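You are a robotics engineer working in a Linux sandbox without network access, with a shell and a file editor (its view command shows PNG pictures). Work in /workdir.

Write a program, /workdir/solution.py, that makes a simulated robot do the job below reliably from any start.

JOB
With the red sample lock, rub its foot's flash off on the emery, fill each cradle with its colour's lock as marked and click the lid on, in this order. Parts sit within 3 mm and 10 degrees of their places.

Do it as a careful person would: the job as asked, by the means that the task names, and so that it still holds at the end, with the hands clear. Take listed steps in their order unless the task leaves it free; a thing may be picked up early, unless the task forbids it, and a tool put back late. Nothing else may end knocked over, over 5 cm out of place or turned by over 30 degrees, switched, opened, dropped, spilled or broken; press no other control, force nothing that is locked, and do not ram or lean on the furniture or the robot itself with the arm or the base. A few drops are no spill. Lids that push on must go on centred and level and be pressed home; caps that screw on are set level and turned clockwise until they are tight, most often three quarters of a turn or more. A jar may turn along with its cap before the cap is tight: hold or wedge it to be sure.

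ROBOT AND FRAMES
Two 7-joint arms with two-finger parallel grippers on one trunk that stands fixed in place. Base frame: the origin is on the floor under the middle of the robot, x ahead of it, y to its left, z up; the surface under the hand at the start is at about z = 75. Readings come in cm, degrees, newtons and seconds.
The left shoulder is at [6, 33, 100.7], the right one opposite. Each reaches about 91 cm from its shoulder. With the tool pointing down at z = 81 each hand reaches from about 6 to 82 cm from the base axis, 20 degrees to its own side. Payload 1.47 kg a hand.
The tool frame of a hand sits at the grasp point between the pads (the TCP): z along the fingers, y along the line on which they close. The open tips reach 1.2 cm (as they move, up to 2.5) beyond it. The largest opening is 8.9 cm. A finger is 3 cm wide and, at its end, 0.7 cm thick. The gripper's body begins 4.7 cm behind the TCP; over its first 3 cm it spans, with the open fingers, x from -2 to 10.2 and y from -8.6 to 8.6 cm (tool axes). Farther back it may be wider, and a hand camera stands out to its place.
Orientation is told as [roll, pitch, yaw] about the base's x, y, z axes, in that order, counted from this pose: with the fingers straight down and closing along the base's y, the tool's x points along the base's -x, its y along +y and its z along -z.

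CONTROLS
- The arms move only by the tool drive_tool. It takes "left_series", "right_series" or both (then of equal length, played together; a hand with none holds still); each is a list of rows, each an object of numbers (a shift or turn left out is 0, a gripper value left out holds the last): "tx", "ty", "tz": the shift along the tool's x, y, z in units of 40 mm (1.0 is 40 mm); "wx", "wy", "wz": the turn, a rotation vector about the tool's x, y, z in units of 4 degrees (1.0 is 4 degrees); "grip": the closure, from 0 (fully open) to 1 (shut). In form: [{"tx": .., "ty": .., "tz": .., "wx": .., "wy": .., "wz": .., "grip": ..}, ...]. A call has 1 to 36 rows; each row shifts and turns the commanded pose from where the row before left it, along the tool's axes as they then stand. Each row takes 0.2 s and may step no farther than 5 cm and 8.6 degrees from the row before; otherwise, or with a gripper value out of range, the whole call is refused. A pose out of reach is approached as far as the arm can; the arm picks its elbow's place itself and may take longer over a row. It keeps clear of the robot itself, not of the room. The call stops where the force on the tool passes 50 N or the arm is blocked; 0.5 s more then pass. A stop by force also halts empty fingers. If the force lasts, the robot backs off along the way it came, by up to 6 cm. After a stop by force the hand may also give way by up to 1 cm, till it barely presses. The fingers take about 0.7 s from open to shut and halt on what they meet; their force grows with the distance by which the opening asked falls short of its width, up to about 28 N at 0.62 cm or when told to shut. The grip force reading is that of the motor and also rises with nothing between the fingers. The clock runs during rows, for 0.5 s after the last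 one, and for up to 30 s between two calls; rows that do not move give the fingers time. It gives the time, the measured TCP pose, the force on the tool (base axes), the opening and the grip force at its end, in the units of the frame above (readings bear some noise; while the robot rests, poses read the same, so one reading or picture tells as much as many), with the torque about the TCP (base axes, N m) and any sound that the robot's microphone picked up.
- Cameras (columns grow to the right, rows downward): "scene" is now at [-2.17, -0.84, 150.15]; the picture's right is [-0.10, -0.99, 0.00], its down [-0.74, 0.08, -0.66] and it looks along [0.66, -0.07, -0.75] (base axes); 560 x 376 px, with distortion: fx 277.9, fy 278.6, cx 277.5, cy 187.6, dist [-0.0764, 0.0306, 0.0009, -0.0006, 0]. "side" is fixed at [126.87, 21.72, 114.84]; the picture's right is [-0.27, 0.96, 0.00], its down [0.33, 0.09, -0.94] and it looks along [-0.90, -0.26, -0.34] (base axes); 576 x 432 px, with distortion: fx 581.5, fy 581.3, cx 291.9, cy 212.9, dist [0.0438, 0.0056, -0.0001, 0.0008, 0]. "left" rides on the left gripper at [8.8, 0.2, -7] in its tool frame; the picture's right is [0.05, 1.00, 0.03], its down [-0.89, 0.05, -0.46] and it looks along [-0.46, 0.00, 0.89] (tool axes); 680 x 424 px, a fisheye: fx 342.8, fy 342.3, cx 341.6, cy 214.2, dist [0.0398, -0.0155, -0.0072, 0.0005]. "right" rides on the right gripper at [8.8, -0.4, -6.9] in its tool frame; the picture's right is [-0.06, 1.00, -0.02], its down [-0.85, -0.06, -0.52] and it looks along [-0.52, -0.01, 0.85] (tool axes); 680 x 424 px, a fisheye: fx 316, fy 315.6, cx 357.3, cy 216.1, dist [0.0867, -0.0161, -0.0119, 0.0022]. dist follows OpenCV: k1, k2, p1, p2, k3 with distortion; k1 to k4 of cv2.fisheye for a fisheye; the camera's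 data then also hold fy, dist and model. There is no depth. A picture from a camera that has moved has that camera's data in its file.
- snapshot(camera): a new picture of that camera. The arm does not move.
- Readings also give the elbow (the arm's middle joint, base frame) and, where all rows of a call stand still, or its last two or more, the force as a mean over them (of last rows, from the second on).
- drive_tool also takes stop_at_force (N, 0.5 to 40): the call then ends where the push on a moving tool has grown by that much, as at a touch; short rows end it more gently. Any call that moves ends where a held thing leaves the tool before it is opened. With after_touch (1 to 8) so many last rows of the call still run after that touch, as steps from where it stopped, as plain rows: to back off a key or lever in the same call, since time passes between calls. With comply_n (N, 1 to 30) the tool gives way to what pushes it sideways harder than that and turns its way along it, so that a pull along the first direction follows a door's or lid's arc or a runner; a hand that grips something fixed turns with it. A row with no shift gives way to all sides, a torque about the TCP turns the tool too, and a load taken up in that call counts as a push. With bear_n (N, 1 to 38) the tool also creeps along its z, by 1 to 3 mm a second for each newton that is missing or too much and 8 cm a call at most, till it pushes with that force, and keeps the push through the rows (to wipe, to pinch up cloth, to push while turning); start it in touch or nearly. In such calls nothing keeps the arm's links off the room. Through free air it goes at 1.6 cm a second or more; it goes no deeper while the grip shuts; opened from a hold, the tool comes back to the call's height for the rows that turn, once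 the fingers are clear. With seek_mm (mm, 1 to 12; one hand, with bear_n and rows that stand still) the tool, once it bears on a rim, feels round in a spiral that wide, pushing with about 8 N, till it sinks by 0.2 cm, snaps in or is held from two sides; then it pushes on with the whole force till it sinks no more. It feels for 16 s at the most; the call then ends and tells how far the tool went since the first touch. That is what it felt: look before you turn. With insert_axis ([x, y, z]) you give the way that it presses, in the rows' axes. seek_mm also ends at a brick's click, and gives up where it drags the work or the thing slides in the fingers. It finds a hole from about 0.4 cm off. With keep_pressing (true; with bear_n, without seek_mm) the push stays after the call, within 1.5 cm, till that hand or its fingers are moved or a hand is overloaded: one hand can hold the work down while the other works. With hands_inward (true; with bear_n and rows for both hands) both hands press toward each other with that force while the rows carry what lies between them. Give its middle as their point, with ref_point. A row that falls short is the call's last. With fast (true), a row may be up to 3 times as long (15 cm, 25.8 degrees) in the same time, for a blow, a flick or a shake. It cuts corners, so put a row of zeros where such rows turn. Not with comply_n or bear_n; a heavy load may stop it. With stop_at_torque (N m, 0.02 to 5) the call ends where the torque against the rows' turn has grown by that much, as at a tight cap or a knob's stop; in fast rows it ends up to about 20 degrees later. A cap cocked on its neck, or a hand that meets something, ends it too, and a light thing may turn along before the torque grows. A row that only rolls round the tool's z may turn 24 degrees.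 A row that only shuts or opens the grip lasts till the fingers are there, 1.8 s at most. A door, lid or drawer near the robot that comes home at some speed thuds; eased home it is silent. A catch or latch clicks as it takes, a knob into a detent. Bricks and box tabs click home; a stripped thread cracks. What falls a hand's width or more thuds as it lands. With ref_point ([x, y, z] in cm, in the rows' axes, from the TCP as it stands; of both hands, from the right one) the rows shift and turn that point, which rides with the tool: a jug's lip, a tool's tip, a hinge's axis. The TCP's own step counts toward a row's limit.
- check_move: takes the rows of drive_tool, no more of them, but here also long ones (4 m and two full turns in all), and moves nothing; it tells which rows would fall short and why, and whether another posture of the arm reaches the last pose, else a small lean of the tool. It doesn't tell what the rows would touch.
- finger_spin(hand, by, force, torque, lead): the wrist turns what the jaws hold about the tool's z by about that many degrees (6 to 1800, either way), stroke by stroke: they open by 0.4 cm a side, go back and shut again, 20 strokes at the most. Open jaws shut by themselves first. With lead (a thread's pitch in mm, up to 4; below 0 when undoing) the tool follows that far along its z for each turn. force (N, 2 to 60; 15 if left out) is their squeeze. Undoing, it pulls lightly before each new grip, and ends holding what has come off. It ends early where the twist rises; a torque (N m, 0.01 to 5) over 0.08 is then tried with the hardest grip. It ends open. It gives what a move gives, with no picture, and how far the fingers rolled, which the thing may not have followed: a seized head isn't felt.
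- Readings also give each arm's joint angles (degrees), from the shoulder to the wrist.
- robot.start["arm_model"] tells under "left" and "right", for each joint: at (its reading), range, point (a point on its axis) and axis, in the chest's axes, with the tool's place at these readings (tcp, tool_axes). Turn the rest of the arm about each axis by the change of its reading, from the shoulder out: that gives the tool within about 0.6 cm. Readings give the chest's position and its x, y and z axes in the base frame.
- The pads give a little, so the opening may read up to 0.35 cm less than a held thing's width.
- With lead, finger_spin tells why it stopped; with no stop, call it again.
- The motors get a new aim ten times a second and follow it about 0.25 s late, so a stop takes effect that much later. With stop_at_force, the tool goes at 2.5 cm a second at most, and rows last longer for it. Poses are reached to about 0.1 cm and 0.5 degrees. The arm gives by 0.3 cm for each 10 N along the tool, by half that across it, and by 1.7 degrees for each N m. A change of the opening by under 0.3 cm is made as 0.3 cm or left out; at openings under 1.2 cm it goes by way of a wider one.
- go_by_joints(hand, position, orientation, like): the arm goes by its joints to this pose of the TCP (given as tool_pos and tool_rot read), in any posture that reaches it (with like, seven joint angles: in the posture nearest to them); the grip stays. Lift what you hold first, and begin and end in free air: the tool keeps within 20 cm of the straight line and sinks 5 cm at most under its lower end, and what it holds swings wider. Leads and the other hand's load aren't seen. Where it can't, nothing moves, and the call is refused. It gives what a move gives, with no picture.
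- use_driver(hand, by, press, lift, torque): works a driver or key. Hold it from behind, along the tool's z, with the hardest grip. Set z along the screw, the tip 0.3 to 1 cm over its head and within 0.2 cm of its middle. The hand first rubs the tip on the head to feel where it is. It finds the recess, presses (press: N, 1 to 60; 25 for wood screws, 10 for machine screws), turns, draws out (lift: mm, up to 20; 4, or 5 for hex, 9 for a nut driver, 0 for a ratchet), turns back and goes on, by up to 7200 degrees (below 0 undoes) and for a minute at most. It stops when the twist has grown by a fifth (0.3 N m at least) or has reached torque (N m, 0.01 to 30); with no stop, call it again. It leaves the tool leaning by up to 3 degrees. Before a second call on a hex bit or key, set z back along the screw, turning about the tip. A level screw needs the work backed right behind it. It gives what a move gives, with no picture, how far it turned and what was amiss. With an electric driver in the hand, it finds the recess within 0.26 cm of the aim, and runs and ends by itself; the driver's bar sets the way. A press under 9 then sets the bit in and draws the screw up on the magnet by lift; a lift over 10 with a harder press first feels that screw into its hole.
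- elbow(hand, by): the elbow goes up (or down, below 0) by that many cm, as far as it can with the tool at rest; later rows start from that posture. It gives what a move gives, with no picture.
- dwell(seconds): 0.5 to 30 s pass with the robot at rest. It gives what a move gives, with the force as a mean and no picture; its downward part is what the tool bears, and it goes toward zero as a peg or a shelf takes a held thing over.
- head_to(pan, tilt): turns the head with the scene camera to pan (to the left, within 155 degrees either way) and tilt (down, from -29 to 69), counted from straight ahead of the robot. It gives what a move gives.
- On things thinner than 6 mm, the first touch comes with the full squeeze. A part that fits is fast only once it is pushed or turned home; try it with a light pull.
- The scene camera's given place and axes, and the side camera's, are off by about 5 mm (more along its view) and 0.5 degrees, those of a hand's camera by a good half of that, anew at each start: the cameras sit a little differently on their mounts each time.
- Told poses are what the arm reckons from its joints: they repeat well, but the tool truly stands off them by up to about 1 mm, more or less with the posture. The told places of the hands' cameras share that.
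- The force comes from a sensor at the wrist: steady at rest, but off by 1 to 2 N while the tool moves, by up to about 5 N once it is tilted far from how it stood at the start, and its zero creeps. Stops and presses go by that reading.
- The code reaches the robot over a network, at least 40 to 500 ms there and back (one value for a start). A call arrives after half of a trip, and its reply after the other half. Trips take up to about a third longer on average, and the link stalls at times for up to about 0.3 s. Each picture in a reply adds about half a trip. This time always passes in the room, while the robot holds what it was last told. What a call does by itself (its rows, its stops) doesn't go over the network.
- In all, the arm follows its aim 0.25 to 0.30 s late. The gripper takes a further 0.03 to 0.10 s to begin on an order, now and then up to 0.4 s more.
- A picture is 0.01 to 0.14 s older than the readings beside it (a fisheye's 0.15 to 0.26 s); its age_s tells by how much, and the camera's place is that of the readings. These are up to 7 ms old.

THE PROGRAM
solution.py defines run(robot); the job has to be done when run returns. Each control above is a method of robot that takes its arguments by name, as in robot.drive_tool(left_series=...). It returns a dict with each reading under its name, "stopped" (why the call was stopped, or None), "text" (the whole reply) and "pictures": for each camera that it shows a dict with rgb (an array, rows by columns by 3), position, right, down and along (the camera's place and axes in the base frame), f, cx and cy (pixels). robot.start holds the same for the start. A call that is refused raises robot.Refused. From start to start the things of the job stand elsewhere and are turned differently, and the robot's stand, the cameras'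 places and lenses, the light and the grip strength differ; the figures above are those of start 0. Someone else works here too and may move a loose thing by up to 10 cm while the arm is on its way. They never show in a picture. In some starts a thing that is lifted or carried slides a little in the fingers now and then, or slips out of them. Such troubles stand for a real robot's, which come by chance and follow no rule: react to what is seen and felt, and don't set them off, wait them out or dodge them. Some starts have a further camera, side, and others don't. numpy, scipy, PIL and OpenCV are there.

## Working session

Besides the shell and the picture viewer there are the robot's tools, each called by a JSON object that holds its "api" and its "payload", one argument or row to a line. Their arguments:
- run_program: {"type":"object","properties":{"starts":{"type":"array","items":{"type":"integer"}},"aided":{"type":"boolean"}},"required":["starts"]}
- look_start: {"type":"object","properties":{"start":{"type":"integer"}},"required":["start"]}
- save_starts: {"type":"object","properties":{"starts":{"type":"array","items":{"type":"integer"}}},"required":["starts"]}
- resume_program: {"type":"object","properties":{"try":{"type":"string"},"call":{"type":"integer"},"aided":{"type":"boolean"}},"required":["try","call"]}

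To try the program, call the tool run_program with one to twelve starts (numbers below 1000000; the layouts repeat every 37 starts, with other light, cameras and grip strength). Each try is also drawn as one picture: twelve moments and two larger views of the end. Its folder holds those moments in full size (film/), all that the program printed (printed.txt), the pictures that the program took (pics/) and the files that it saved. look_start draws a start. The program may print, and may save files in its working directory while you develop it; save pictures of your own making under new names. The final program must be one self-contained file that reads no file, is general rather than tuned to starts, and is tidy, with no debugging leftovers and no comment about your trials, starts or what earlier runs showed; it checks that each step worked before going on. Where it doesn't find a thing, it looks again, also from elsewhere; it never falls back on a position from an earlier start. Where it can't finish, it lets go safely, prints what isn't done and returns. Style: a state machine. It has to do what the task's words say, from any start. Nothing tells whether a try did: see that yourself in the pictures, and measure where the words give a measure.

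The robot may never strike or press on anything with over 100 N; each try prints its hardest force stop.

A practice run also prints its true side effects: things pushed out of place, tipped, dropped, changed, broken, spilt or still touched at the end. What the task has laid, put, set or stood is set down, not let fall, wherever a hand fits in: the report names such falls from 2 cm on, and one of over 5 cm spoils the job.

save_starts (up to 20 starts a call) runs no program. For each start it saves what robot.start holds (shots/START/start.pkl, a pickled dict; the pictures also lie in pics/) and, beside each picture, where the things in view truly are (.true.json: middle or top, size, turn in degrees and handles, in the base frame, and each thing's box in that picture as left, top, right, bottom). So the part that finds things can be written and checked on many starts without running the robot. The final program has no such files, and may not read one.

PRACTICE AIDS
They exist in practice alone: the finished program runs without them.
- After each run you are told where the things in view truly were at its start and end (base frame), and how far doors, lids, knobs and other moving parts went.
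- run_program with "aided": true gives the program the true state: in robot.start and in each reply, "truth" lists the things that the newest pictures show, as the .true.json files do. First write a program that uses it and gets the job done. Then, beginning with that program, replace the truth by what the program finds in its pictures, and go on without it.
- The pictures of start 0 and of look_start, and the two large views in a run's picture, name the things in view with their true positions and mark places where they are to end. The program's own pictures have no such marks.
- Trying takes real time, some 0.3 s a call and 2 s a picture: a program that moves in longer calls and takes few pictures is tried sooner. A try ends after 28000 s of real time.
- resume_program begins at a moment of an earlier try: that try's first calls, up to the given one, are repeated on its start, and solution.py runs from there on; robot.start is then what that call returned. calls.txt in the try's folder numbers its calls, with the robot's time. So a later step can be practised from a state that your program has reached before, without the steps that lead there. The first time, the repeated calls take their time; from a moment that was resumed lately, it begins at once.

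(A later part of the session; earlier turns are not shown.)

View /workdir/tmp/v1.png

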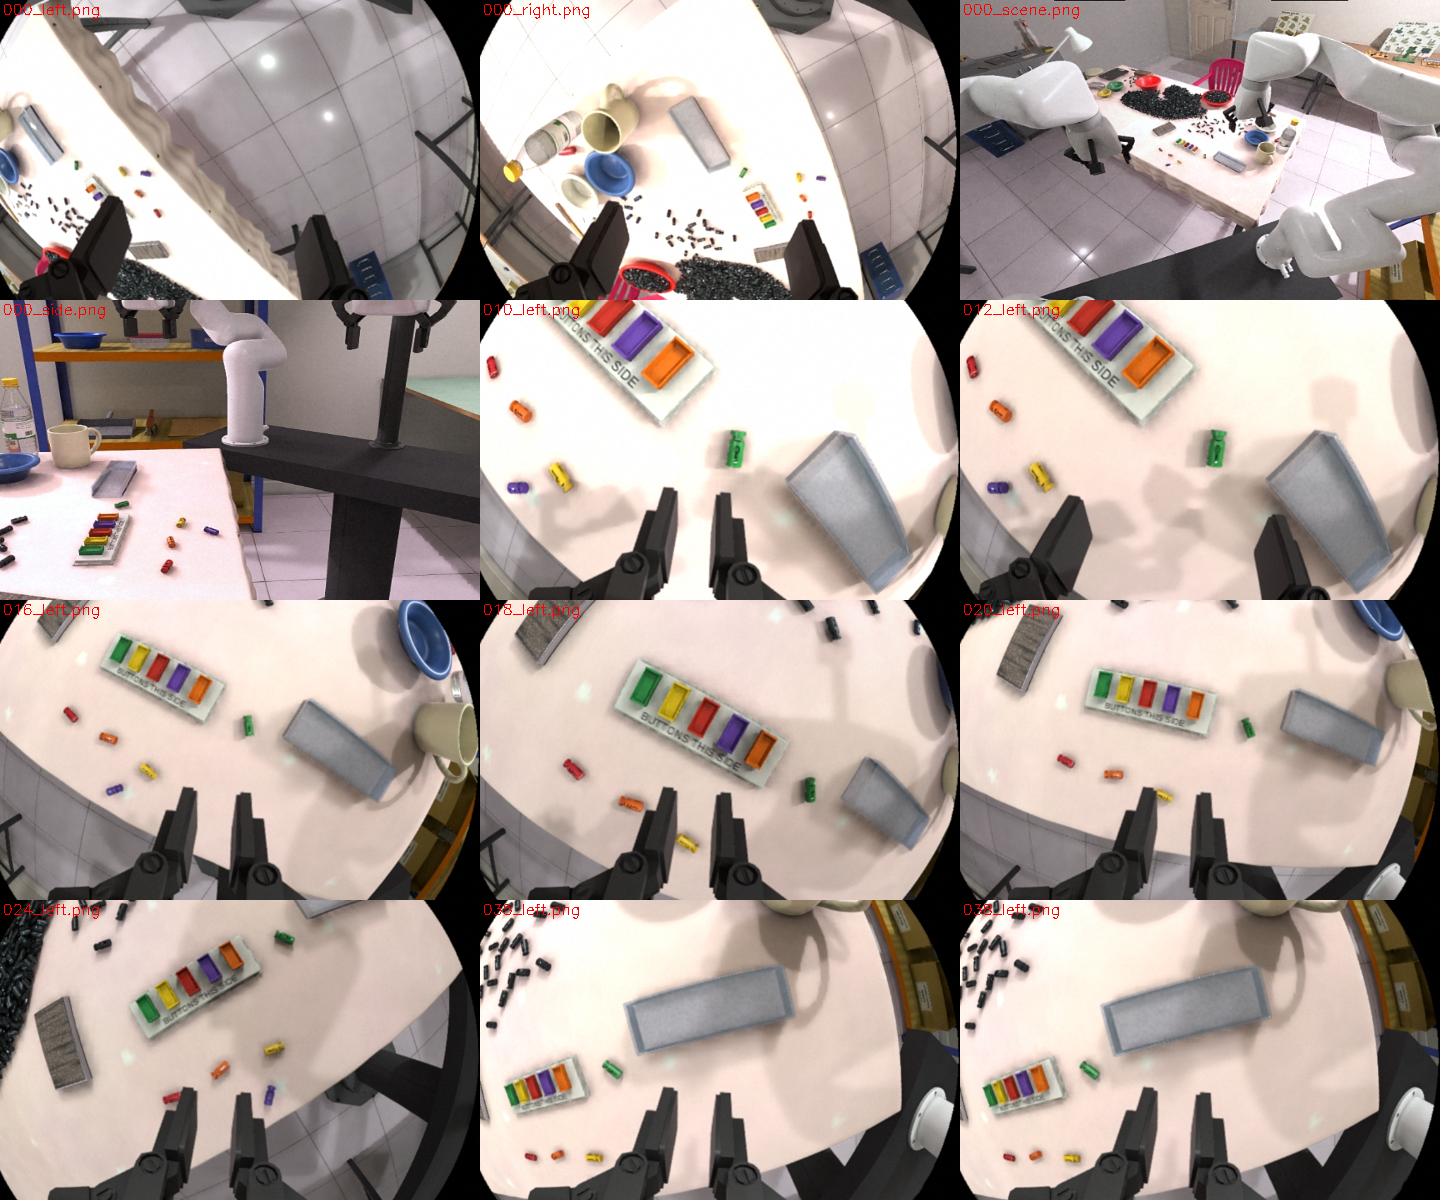

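View /workdir/tmp/v2.png

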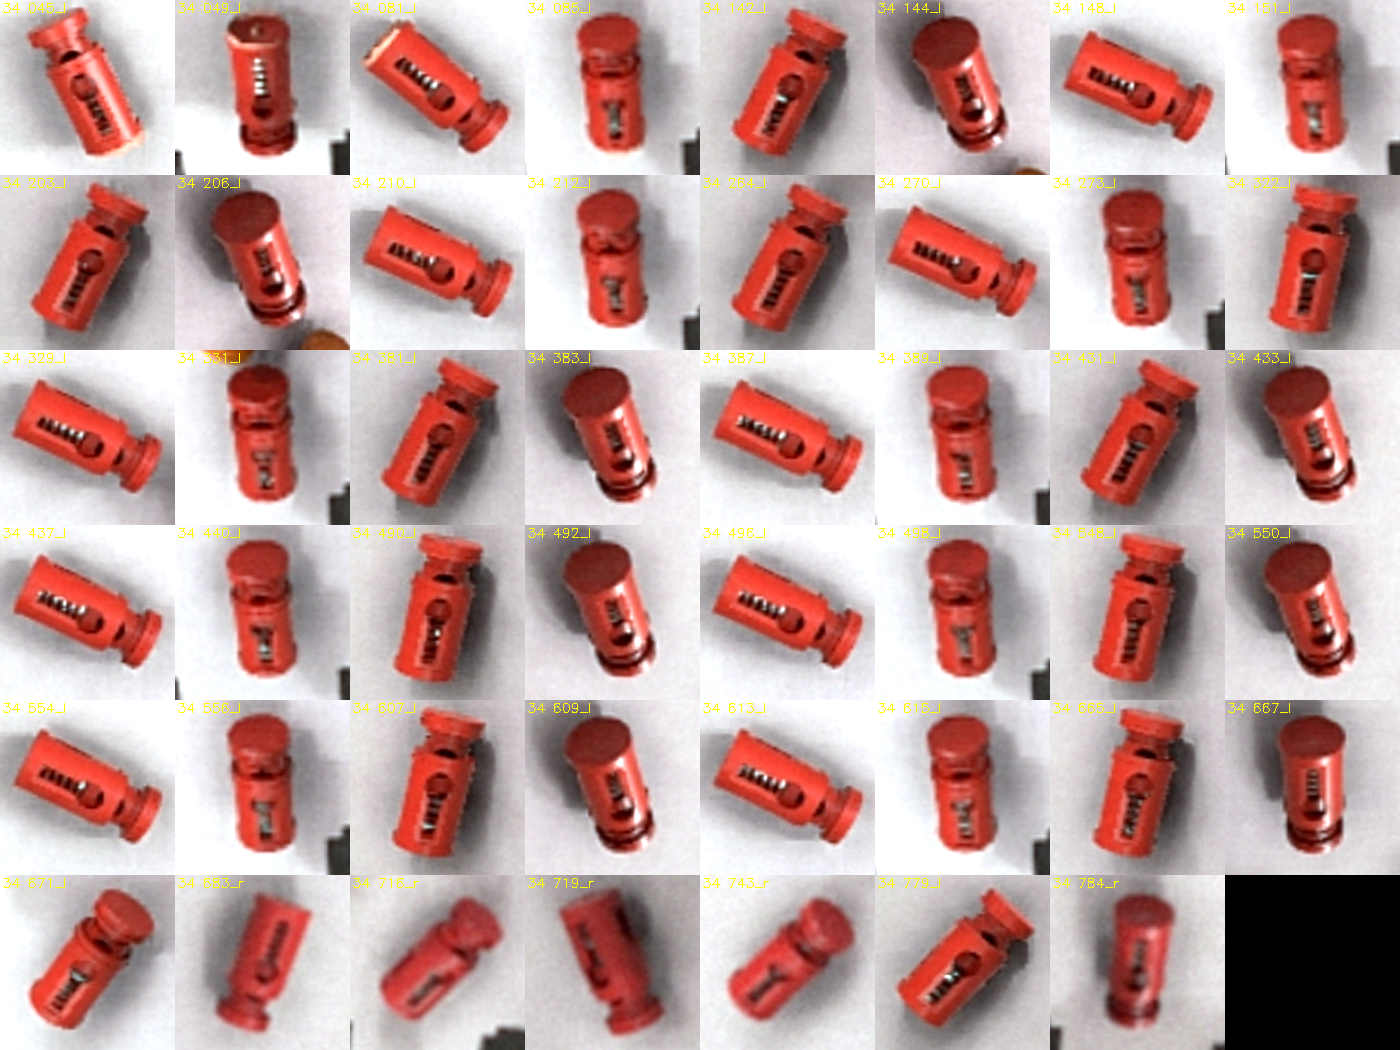

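```bash
cd /workdir && md5sum solution.py && wc -l src/*.py && cat src/e_bench.py
```

```text
737fbf467057e99f33f00496a1b036fa  solution.py
  107 src/a_geo.py
  263 src/b_view.py
  142 src/c_fit.py
  177 src/d_arm.py
  251 src/e_bench.py
  546 src/f_job.py
 1486 total
# ---------------------------------------------------------------- grasps
# A grasp is the tool's position and axes in the frame of the thing, and a cost.

def leaning_grasp(flip, tilt, corner_x, corner_z, width, cost, roll=0):
    """A grasp across the thing, given by where the fingertips' lowest corners are."""
    axes = downward(flip, tilt)
    offset = [corner_x, 0, corner_z] - axes @ [1.5 if tilt < 0 else -1.5, 0, tip_length(width)]
    pivot = UP * LOCK_RADIUS
    return turn('x', roll) @ (offset - pivot + UP * abs(roll) * 0.03) + pivot, turn('x', roll) @ axes, cost


def grasps_for(name):
    """A thing's grasps; the first one of a lock leaves its foot standing out, for rubbing."""
    if name == 'lid':
        grasps, width, depth, floor = [], SIZES['lid'][1], 1.6, 0.4
        variants = [(middle, 0, abs(middle) * 0.6) for middle in (0, -2, 2, -4, 4)]
    else:
        width, depth, floor = 2 * LOCK_RADIUS, 0.5, 0.0
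        grasps = [leaning_grasp(180, -6, 2.38, floor, width, 9.0)]
        variants = [(-0.25, 0, 0.0), (-0.25, -7, 4.0), (-0.25, 7, 4.0)]
    for flip, tilt, (middle, roll, cost) in itertools.product((0, 180), (0, 12, -12, 22, -22, 32, 42, 52), variants):
        slope = math.tan(math.radians(abs(tilt))) + 1e-9
        corner = (min(depth / slope, 3) - depth * slope) / 2 * (-1 if (tilt < 0) != (flip > 0) else 1)
        grasps.append(leaning_grasp(flip, tilt, middle + corner, floor, width, cost + (tilt / 25) ** 2, roll))
    return tuple(np.array(column) for column in zip(*grasps))


def pose_at(place, offsets, axes):
    return to_world(place, offsets), turn('z', place[3]) @ axes


# ---------------------------------------------------------------- the bench

class Bench:
    """What is known of the things on the table, and how the working arm moves among them."""

    def __init__(self, robot):
        readings = dict(robot.start)
        self.arms = {side: Arm(robot, side, readings) for side in ('left', 'right')}
        self.arm = None
        self.table = ROUGH_TABLE
        self.places = {}  # of the things that lie or stand free on the table
        self.held = None  # the held thing's name, and the tool's position and axes in its frame
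        self.worktop = None  # points that are known to be on the table
        self.setbacks = 0  # since the last step that was done
        head = robot.start['pictures']['scene']
        gaze = np.array(head['along'])
        self.centre = head['position'] + gaze * (self.table - head['position'][2]) / gaze[2]

    def room(self, arm, joints, width, ignore=()):
        """For each posture, how far each of the arm's balls is over whatever is under it."""
        middles, radii = arm.chain.balls(joints, width)
        ground = np.full(middles.shape[:2], self.table)
        for name, place in self.places.items():
            if name not in ignore:
                over = gap_to(name, place, middles) < 0.7 * radii + 1.2
                ground[over] = np.maximum(ground[over], place[2] + SIZES[name][2])
        return middles[..., 2] - radii - ground

    def rate(self, arm, positions, axes, width, margin, ignore=()):
        """The costs of poses: infinite where out of reach or too near something, and higher where
        the arm is cramped or comes low beyond the job's things, among whatever else stands there."""
        joints, reached = arm.chain.inverse(positions, axes)
        known = [footprint(name, place) for name, place in self.places.items()]
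        known += [self.centre] + [each.chain.shoulder for each in self.arms.values()]
        walls = ConvexHull(np.vstack(known)[:, :2]).equations
        middles, radii = arm.chain.balls(joints, width)
        beyond = (middles[..., :2] @ walls[:, :2].T + walls[:, 2]).max(2) + radii
        costs = np.maximum(beyond - 0.6 * (middles[..., 2] - self.table), 0).max(1) / 4
        slack = np.degrees(np.minimum(joints - arm.chain.low, arm.chain.high - joints))
        costs += np.maximum(1 - slack / 15, 0).sum(1)
        fits = self.room(arm, joints, width, ignore)[:, 6:].min(1) > margin
        return np.where(reached & fits, costs, np.inf), joints

    def travel(self, position, axes):
        """Go to a pose the way the joints would, but high enough to clear things and with a load kept low."""
        arm = self.arm
        goal = arm.chain.inverse(position[None], axes[None])[0][0]
        path = np.linspace(arm.joints, goal, math.ceil(np.degrees(np.abs(goal - arm.joints)).max() / 5) + 2)
        tcp, tool, _, _ = arm.chain.forward(path)
        tcp += np.linspace(arm.position - tcp[0], position - tcp[-1], len(path))
        lowest = fingertips(arm.width)
        if self.held:
            name, offset, grasp = self.held
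            lowest = np.r_[lowest, (footprint(name, np.zeros(4)) - offset - UP * SAG * (name == 'lid')) @ grasp]
            level = Rotation.from_rotvec(np.cross(tool @ grasp[2], UP)).as_matrix() @ tool
            joints, reached = arm.chain.inverse(tcp, level)
            if name == 'lid' and reached.all():
                path, tool = joints, level
        gaps = np.minimum(self.room(arm, path, arm.width).min(1) - 1,
                          (tool[:, 2] @ lowest.T).min(1) + tcp[:, 2] - self.table - HOVER)
        arm.follow([*zip(tcp - np.outer(gaps.clip(None, 5 if self.held else 0), UP), tool), (position, axes)])
        if not self.held and abs(arm.joints[2]) > 0.25 and \
                self.room(arm, np.linspace(arm.joints, goal, 9), arm.width).min() > 1.2:
            arm.jump(position, axes)

    def perch(self):
        """The pose, high over the work, by which the working arm comes and goes."""
        shoulder = self.arm.chain.shoulder
        bearing = heading(self.centre - shoulder)
        reach = np.clip(np.linalg.norm((self.centre - shoulder)[:2]), 42, 58)
        return to_world(np.r_[shoulder[:2], ROUGH_TABLE + 32, bearing], [reach, 0, 0]), downward(bearing + 180)

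    def park(self, arm):
        outward = np.sign(arm.chain.shoulder[1])
        if arm is self.arm:
            self.travel(*self.perch())
        else:
            arm.move(np.maximum(arm.position, [-np.inf, -np.inf, ROUGH_TABLE + 32]))
        arm.jump(np.array([30, 45 * outward, ROUGH_TABLE + 32]), downward(110 * outward))
        self.arm = None

    def use(self, arm):
        """Make this the working arm; the other one waits out of its way."""
        if self.arm is not arm:
            if self.arm:
                self.park(self.arm)
            self.arm = arm
            arm.open_to(NARROW)
            arm.jump(*self.perch())

    def look_at(self, points, distance, sight=-UP, yaw=None):
        """Take a picture of these points from a good pose, looking along `sight` if the arm can."""
        arm, target = self.arm, points.mean(0)
        arm.open_to(NARROW)
        last, camera = arm.last_view, arm.last_view.from_tool()
        yaws, tilts, ups, rights = np.transpose(list(itertools.product(
            range(-180, 180, 15), (-20, 0, 20), (22, 12, 2), (-25, 0, 25))))
        axes = turn('z', yaws[:, None]) @ TOOL_DOWN @ turn('y', tilts[:, None])
        sights = (axes @ camera.axes @ turn('xy', np.c_[ups, rights]))[..., 2]
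        over_tips = (axes @ (camera.origin - box((-1.5, 1.5), [0], [2.5])).T)[:, 2].max(1)
        distances = np.maximum(distance, (self.table + HOVER + over_tips - target[2]) / -sights[:, 2])
        positions = target - sights * distances[:, None] - axes @ camera.origin
        shown = last.shows(last.project((points - positions[:, None]) @ axes @ last.tool_axes.T + last.tool_pos))
        costs, joints = self.rate(arm, positions, axes, arm.width, 1.5)
        costs += np.degrees(np.arccos(np.clip(sights @ sight, -1, 1))) / 10 + distances / 3 + np.abs(rights) / 50
        costs += 25 * (1 - shown.mean(1))
        costs += np.abs(joints - arm.joints).max(1) / 2 if yaw is None else np.abs(wrap(yaws - yaw)) / 15
        best = costs.argmin()
        if costs[best] == np.inf:
            raise Setback('no pose gives a view')
        self.travel(positions[best], axes[best])
        return arm.look()

    def grasp_costs(self, arm, name, place, on=None):
        """The cost of each of a thing's grasps, were it at this place (and on that other thing)."""
        offsets, axes, _ = grasps_for(name)
        width = WIDE if name == 'lid' else NARROW
        positions, axes = pose_at(place, offsets, axes)
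        costs, joints = self.rate(arm, positions, axes, width, 0.5, (name,))
        costs[~arm.chain.inverse(positions + UP * HOVER, axes)[1]] = np.inf
        tips = arm.chain.balls(joints, width)[0][:, :6]
        for other, there in self.places.items():
            if other not in (name, on):
                costs += 25 * np.maximum(0.4 - gap_to(other, there, tips).min(1), 0)
        return costs

    def free_places(self, name):
        """Places on the worktop to set a thing down on, as handy as may be for either arm or both."""
        worktop = self.worktop
        walls = ConvexHull(worktop[:, :2]).equations
        spots = box(*[np.arange(worktop[:, k].min(), worktop[:, k].max()) for k in (0, 1)], [self.table])
        free = (spots[:, :2] @ walls[:, :2].T + walls[:, 2]).max(1) < -SIZES[name][1]
        for other, place in self.places.items():
            if other != name:
                free &= gap_to(other, place, spots) > SIZES[name][0] / 2 + 2.5
        if not free.any():
            return []
        left, right = (np.linalg.norm(spots[free] - arm.chain.shoulder, axis=1) for arm in self.arms.values())
        picks = {np.abs(reach - 55).argmin() for reach in (left, right, np.maximum(left, right))}
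        return [np.r_[spots[free][pick], yaw] for pick in picks for yaw in range(0, 360, 30)]

    def route(self, name, goal_costs):
        """The arm and grasp with which to take a thing, and the place where it has to be set down
        and taken anew (None if one grasp serves both ends). `goal_costs` rates an arm's grasps at the goal."""
        arms, own = list(self.arms.values()), grasps_for(name)[2]
        own = own + np.random.default_rng(self.setbacks).random(len(own)) * self.setbacks  # another way each time
        here = np.array([self.grasp_costs(arm, name, self.places[name]) + own + 1.5 * (arm is not self.arm)
                         for arm in arms])
        goal = np.array([goal_costs(arm) for arm in arms])
        options = [(here + goal, None)]
        if (here + goal).min() > here.min() + (goal + own).min() + 4:
            for place in self.free_places(name):
                between = np.array([self.grasp_costs(arm, name, place) for arm in arms])
                options.append((here + between + (between + goal + own).min() + 4, place))
        costs, place = min(options, key=lambda option: option[0].min())
        if costs.min() == np.inf:
            raise Setback(f'no way to carry the {name}')
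        side, grasp = np.unravel_index(costs.argmin(), costs.shape)
        return arms[side], grasp, place

    def carry(self, place, height):
        """Bring the held thing over a place."""
        position, axes = pose_at(place, *self.held[1:])
        self.travel(position + UP * height, axes)
        self.check_hold()

    def holding(self):
        return self.held and -0.35 < self.arm.width - 1.03 * SIZES[self.held[0]][1] < 0.1

    def check_hold(self):
        if not self.holding():
            raise Setback(f'the {self.held[0]} is not in the hand')

    def held_place(self):
        _, offset, grasp = self.held
        axes = self.arm.axes @ grasp.T
        return np.r_[self.arm.position - axes @ offset, heading(axes[:, 0])]

    def hover(self, name, place, offset, axes):
        self.arm.open_to(WIDE if name == 'lid' else NARROW)
        self.travel(*pose_at(place, offset + UP * HOVER, axes))

    def grip(self, name, place, offset, axes):
        """From the hover, come down round a thing and shut the fingers on it."""
        arm = self.arm
        if name == 'lid':
            arm.approach(*pose_at(place, offset, axes))
        else:
            arm.approach(*pose_at(place, offset + UP * 0.4, axes))
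            arm.touch(0.8)
            log('ground', arm.position[2] - place[2] - offset[2])
            if arm.position[2] - place[2] - offset[2] > 0.3:
                raise Setback(f'the fingers do not get down beside the {name}')
        arm.drive([{'grip': 1.0}])
        self.held = name, offset + [to_local(place, arm.position)[0] - offset[0], 0, 0], axes
        if not self.holding():
            self.let_go()
            raise Setback(f'the fingers did not shut on the {name}')
        self.places.pop(name, None)

    def lower(self, place, gap):
        """Lower the held thing from `gap` over a place until it touches; gives how high over it that was."""
        position, axes = pose_at(place, *self.held[1:])
        self.arm.approach(position + UP * gap, axes)
        self.arm.touch(gap + 0.4)
        self.check_hold()
        return self.arm.position[2] - position[2]

    def let_go(self):
        self.arm.open_to(WIDE if self.held[0] == 'lid' else NARROW - 0.2)
        self.held = None
        self.arm.rise(HOVER)

    def set_down(self, place):
        self.carry(place, HOVER)
        self.lower(place, SIZES[self.held[0]][2])
        self.places[self.held[0]] = place
        self.let_go()
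```

```bash
cd /workdir && cat src/d_arm.py && cat mk.sh mkfinal.sh && ls
```

```text
# ---------------------------------------------------------------- arms

class Setback(Exception):
    """A step did not work; the state machine decides what to do about it."""


def row_of(step):
    """A row for drive_tool from a shift (cm) and a turn (degrees) in the tool's axes."""
    return dict(zip(('tx', 'ty', 'tz', 'wx', 'wy', 'wz'), (step / 4).tolist()))


class Chain:
    """An arm's kinematics, for many postures at once (joint angles in radians)."""

    def __init__(self, start, side):
        model, chest = start['arm_model'][side], np.array(start['chest axes']).T
        self.at = np.radians(model['at'])
        self.low, self.high = np.radians(np.array(model['range']) + [14, -14]).T
        self.low[3] = math.radians(46)  # keeps the elbow short of straight
        self.points = np.array(model['point']) @ chest.T + start['chest position']
        self.axes = np.array(model['axis']) @ chest.T
        self.tcp = chest @ model['tcp'] + start['chest position']
        self.tool = Rotation.from_matrix(chest @ np.array(model['tool_axes']).T).as_matrix()
        self.shoulder = self.points[0]

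    def forward(self, joints):
        """The TCP, the tool's axes, and each joint's point and axis."""
        spin, shift, points, axes = np.eye(3)[None], np.zeros((len(joints), 3)), [], []
        for point, axis, angle in zip(self.points, self.axes, (joints - self.at).T):
            points.append(spin @ point + shift)
            spin = spin @ Rotation.from_rotvec(np.outer(angle, axis)).as_matrix()
            axes.append(spin @ axis)
            shift = points[-1] - spin @ point
        return spin @ self.tcp + shift, spin @ self.tool, np.stack(points, 1), np.stack(axes, 1)

    def inverse(self, positions, orientations):
        """Elbow-up postures for these poses, and which of them reach well within the joints' ranges."""
        joints = np.tile(np.radians([0, 20, 0, 90, 0, 70, 0]), (len(positions), 1))
        offsets = positions - self.shoulder
        joints[:, 0] = np.arctan2(offsets[:, 1], offsets[:, 0]) * np.sign(self.axes[0, 2])
        moving = [0, 1, 3, 4, 5, 6]
        for count in range(24):
            tcp, tool, points, axes = self.forward(joints)
            if count == 0:
                rest = tool.transpose(0, 2, 1) @ orientations
                roll = np.arctan2(rest[:, 1, 0] - rest[:, 0, 1], rest[:, 0, 0] + rest[:, 1, 1])
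                joints[:, 6] = roll * np.sign(self.axes[6] @ self.tool[:, 2])
                continue
            miss = np.c_[(positions - tcp) / 30,
                         Rotation.from_matrix(orientations @ tool.transpose(0, 2, 1)).as_rotvec()]
            rates = np.concatenate([np.cross(axes, tcp[:, None] - points) / 30, axes], 2)[:, moving]
            step = np.linalg.solve(rates @ rates.transpose(0, 2, 1) + 2e-3 * np.eye(6), rates @ miss[..., None])[..., 0]
            joints[:, moving] += step * np.minimum(1, 0.4 / (np.abs(step).max(1, keepdims=True) + 1e-9))
            joints[:, :6] = np.clip(joints[:, :6], self.low[:6], self.high[:6])
            joints[:, 6] = wrap(joints[:, 6], 2 * np.pi)
        return joints, (np.linalg.norm(miss, axis=1) < 2e-3) & (np.abs(joints[:, 6]) < self.high[6])

    def balls(self, joints, width):
        """Middles and radii of balls that stand for the arm; the first six are the fingertips."""
        half = width / 2
        hand = np.r_[fingertips(width), box((-1.5, 1.5), (-half - 1.5, half + 1.5), [-1]),
                     box((-2, 2), (-half - 4.2, half + 4.2), [-4.7]),
                     box((-3.7, 3.7), (-6, 0, 6), [-8.5]), box((7.5, 10.5), (-2.5, 2.5), [-6]),
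                     box([12], (-2.5, 2.5), [-10]), box([-6], (-2, 0, 2), (-8.5, -10.5, -12.5))]
        wrist = box([0], [0], (-15, -19, -23, -27))
        tcp, tool, points, _ = self.forward(joints)
        middles = np.concatenate([np.r_[hand, wrist] @ tool.transpose(0, 2, 1) + tcp[:, None],
                                  np.linspace(points[:, 5], points[:, 3], 4, axis=1)], 1)
        return middles, np.r_[np.zeros(len(hand)), np.full(4, 4.6), np.full(4, 6.5)]


class Arm:
    """One arm's readings and plain moves. `readings` is shared by both arms."""

    def __init__(self, robot, side, readings):
        self.robot, self.side, self.readings = robot, side, readings
        self.chain = Chain(robot.start, side)
        self.camera_error, self.calibrated = np.zeros(6), False
        self.sounds = []
        self.last_view = self._view(robot.start['pictures'][side])

    @property
    def position(self):
        return np.array(self.readings[self.side + '_tool_pos'], float)

    @property
    def axes(self):
        return turn('xyz', self.readings[self.side + '_tool_rot']) @ TOOL_DOWN

    @property
    def joints(self):
        return np.radians(self.readings[self.side + '_joint angles'])

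    @property
    def width(self):
        return self.readings[self.side + '_width']

    @property
    def force(self):
        return np.array(self.readings[self.side + '_wrist_force'], float)

    def drive(self, rows, **options):
        for first in range(0, len(rows), 36):
            reply = self.robot.drive_tool(**{self.side + '_series': rows[first:first + 36]}, **options)
            self.readings.update(reply)
            self.sounds += [reply['heard']] if reply.get('heard') else []
            if reply['stopped']:
                break
        return reply

    def rows(self, poses, step):
        """Rows that lead from the present pose through these poses."""
        rows, here, axes = [], self.position, self.axes
        for position, orientation in poses:
            spin = Rotation.from_matrix(axes.T @ orientation).as_rotvec()
            count = math.ceil(max(np.linalg.norm(position - here) / step, angle_between(axes, orientation) / 8, 1))
            for _ in range(count):
                rows.append(row_of(np.r_[axes.T @ (position - here), np.degrees(spin)] / count))
                axes = axes @ Rotation.from_rotvec(spin / count).as_matrix()
            here = position
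        return rows

    def is_at(self, position, axes, cm, degrees):
        return np.linalg.norm(self.position - position) < cm and angle_between(self.axes, axes) < degrees

    def follow(self, poses, step=3.5):
        reply = self.drive(self.rows(poses, step))
        if reply['stopped'] or not self.is_at(*poses[-1], 1.0, 4):
            raise Setback(f"the {self.side} hand fell short: {reply['stopped']}")

    def move(self, position, axes=None, step=2.0):
        self.follow([(position, self.axes if axes is None else axes)], step)

    def rise(self, height):
        self.drive(self.rows([(self.position + UP * height, self.axes)], 1.5))

    def settle(self, position, axes):
        """Go to a pose nearby as exactly as the arm can."""
        for _ in range(3):
            if not self.is_at(position, axes, 0.04, 0.2):
                self.move(position, axes)

    def approach(self, position, axes):
        """Come straight down to a pose, stopping at anything in the way."""
        self.settle(np.r_[position[:2], self.position[2]], axes)
        if self.drive(self.rows([(position, axes)], 0.4), stop_at_force=5)['stopped']:
            raise Setback('something is in the way')
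        self.settle(position, axes)

    def touch(self, depth, force=2.5):
        """Sink by up to `depth`; tells whether something was met."""
        return bool(self.drive(self.rows([(self.position - UP * depth, self.axes)], 0.07),
                               stop_at_force=force)['stopped'])

    def bear(self, rows, force, **options):
        """Play rows while pushing straight down."""
        return self.drive(rows, bear_n=force, insert_axis=(self.axes.T @ -UP).tolist(), **options)

    def open_to(self, width):
        if abs(self.width - width) > 0.15:
            self.drive([{'grip': 1 - width / 8.89}])

    def jump(self, position, axes):
        """Go by the joints, high over the table, into the elbow-up posture."""
        joints, _ = self.chain.inverse(position[None], axes[None])
        angles = Rotation.from_matrix(axes @ TOOL_DOWN).as_euler('xyz', degrees=True)
        self.readings.update(self.robot.go_by_joints(hand=self.side, position=position.tolist(),
                                                     orientation=angles.tolist(), like=np.degrees(joints[0]).tolist()))

    def _view(self, picture):
        return View(picture, self.position, self.axes, self.width).corrected(self.camera_error)

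    def look(self):
        self.last_view = self._view(self.robot.snapshot(camera=self.side)['pictures'][self.side])
        return self.last_view


#!/bin/sh
# dev build: sources + debugging hooks
(cat src/*.py; echo; echo; sed -n '/^def parse/,/^    return T/p' tmp/truth.py; cat dev/dbg.py) > solution.py
python3 -m py_compile solution.py
#!/bin/sh
# final build: sources without the logging lines
cat src/*.py | grep -v '^ *log(' > solution.py
python3 -m py_compile solution.py
__pycache__
dev
mk.sh
mkfinal.sh
pics
runs
shots
solution.py
src
src_bak_1733
src_bak_2000
start0
tmp
```

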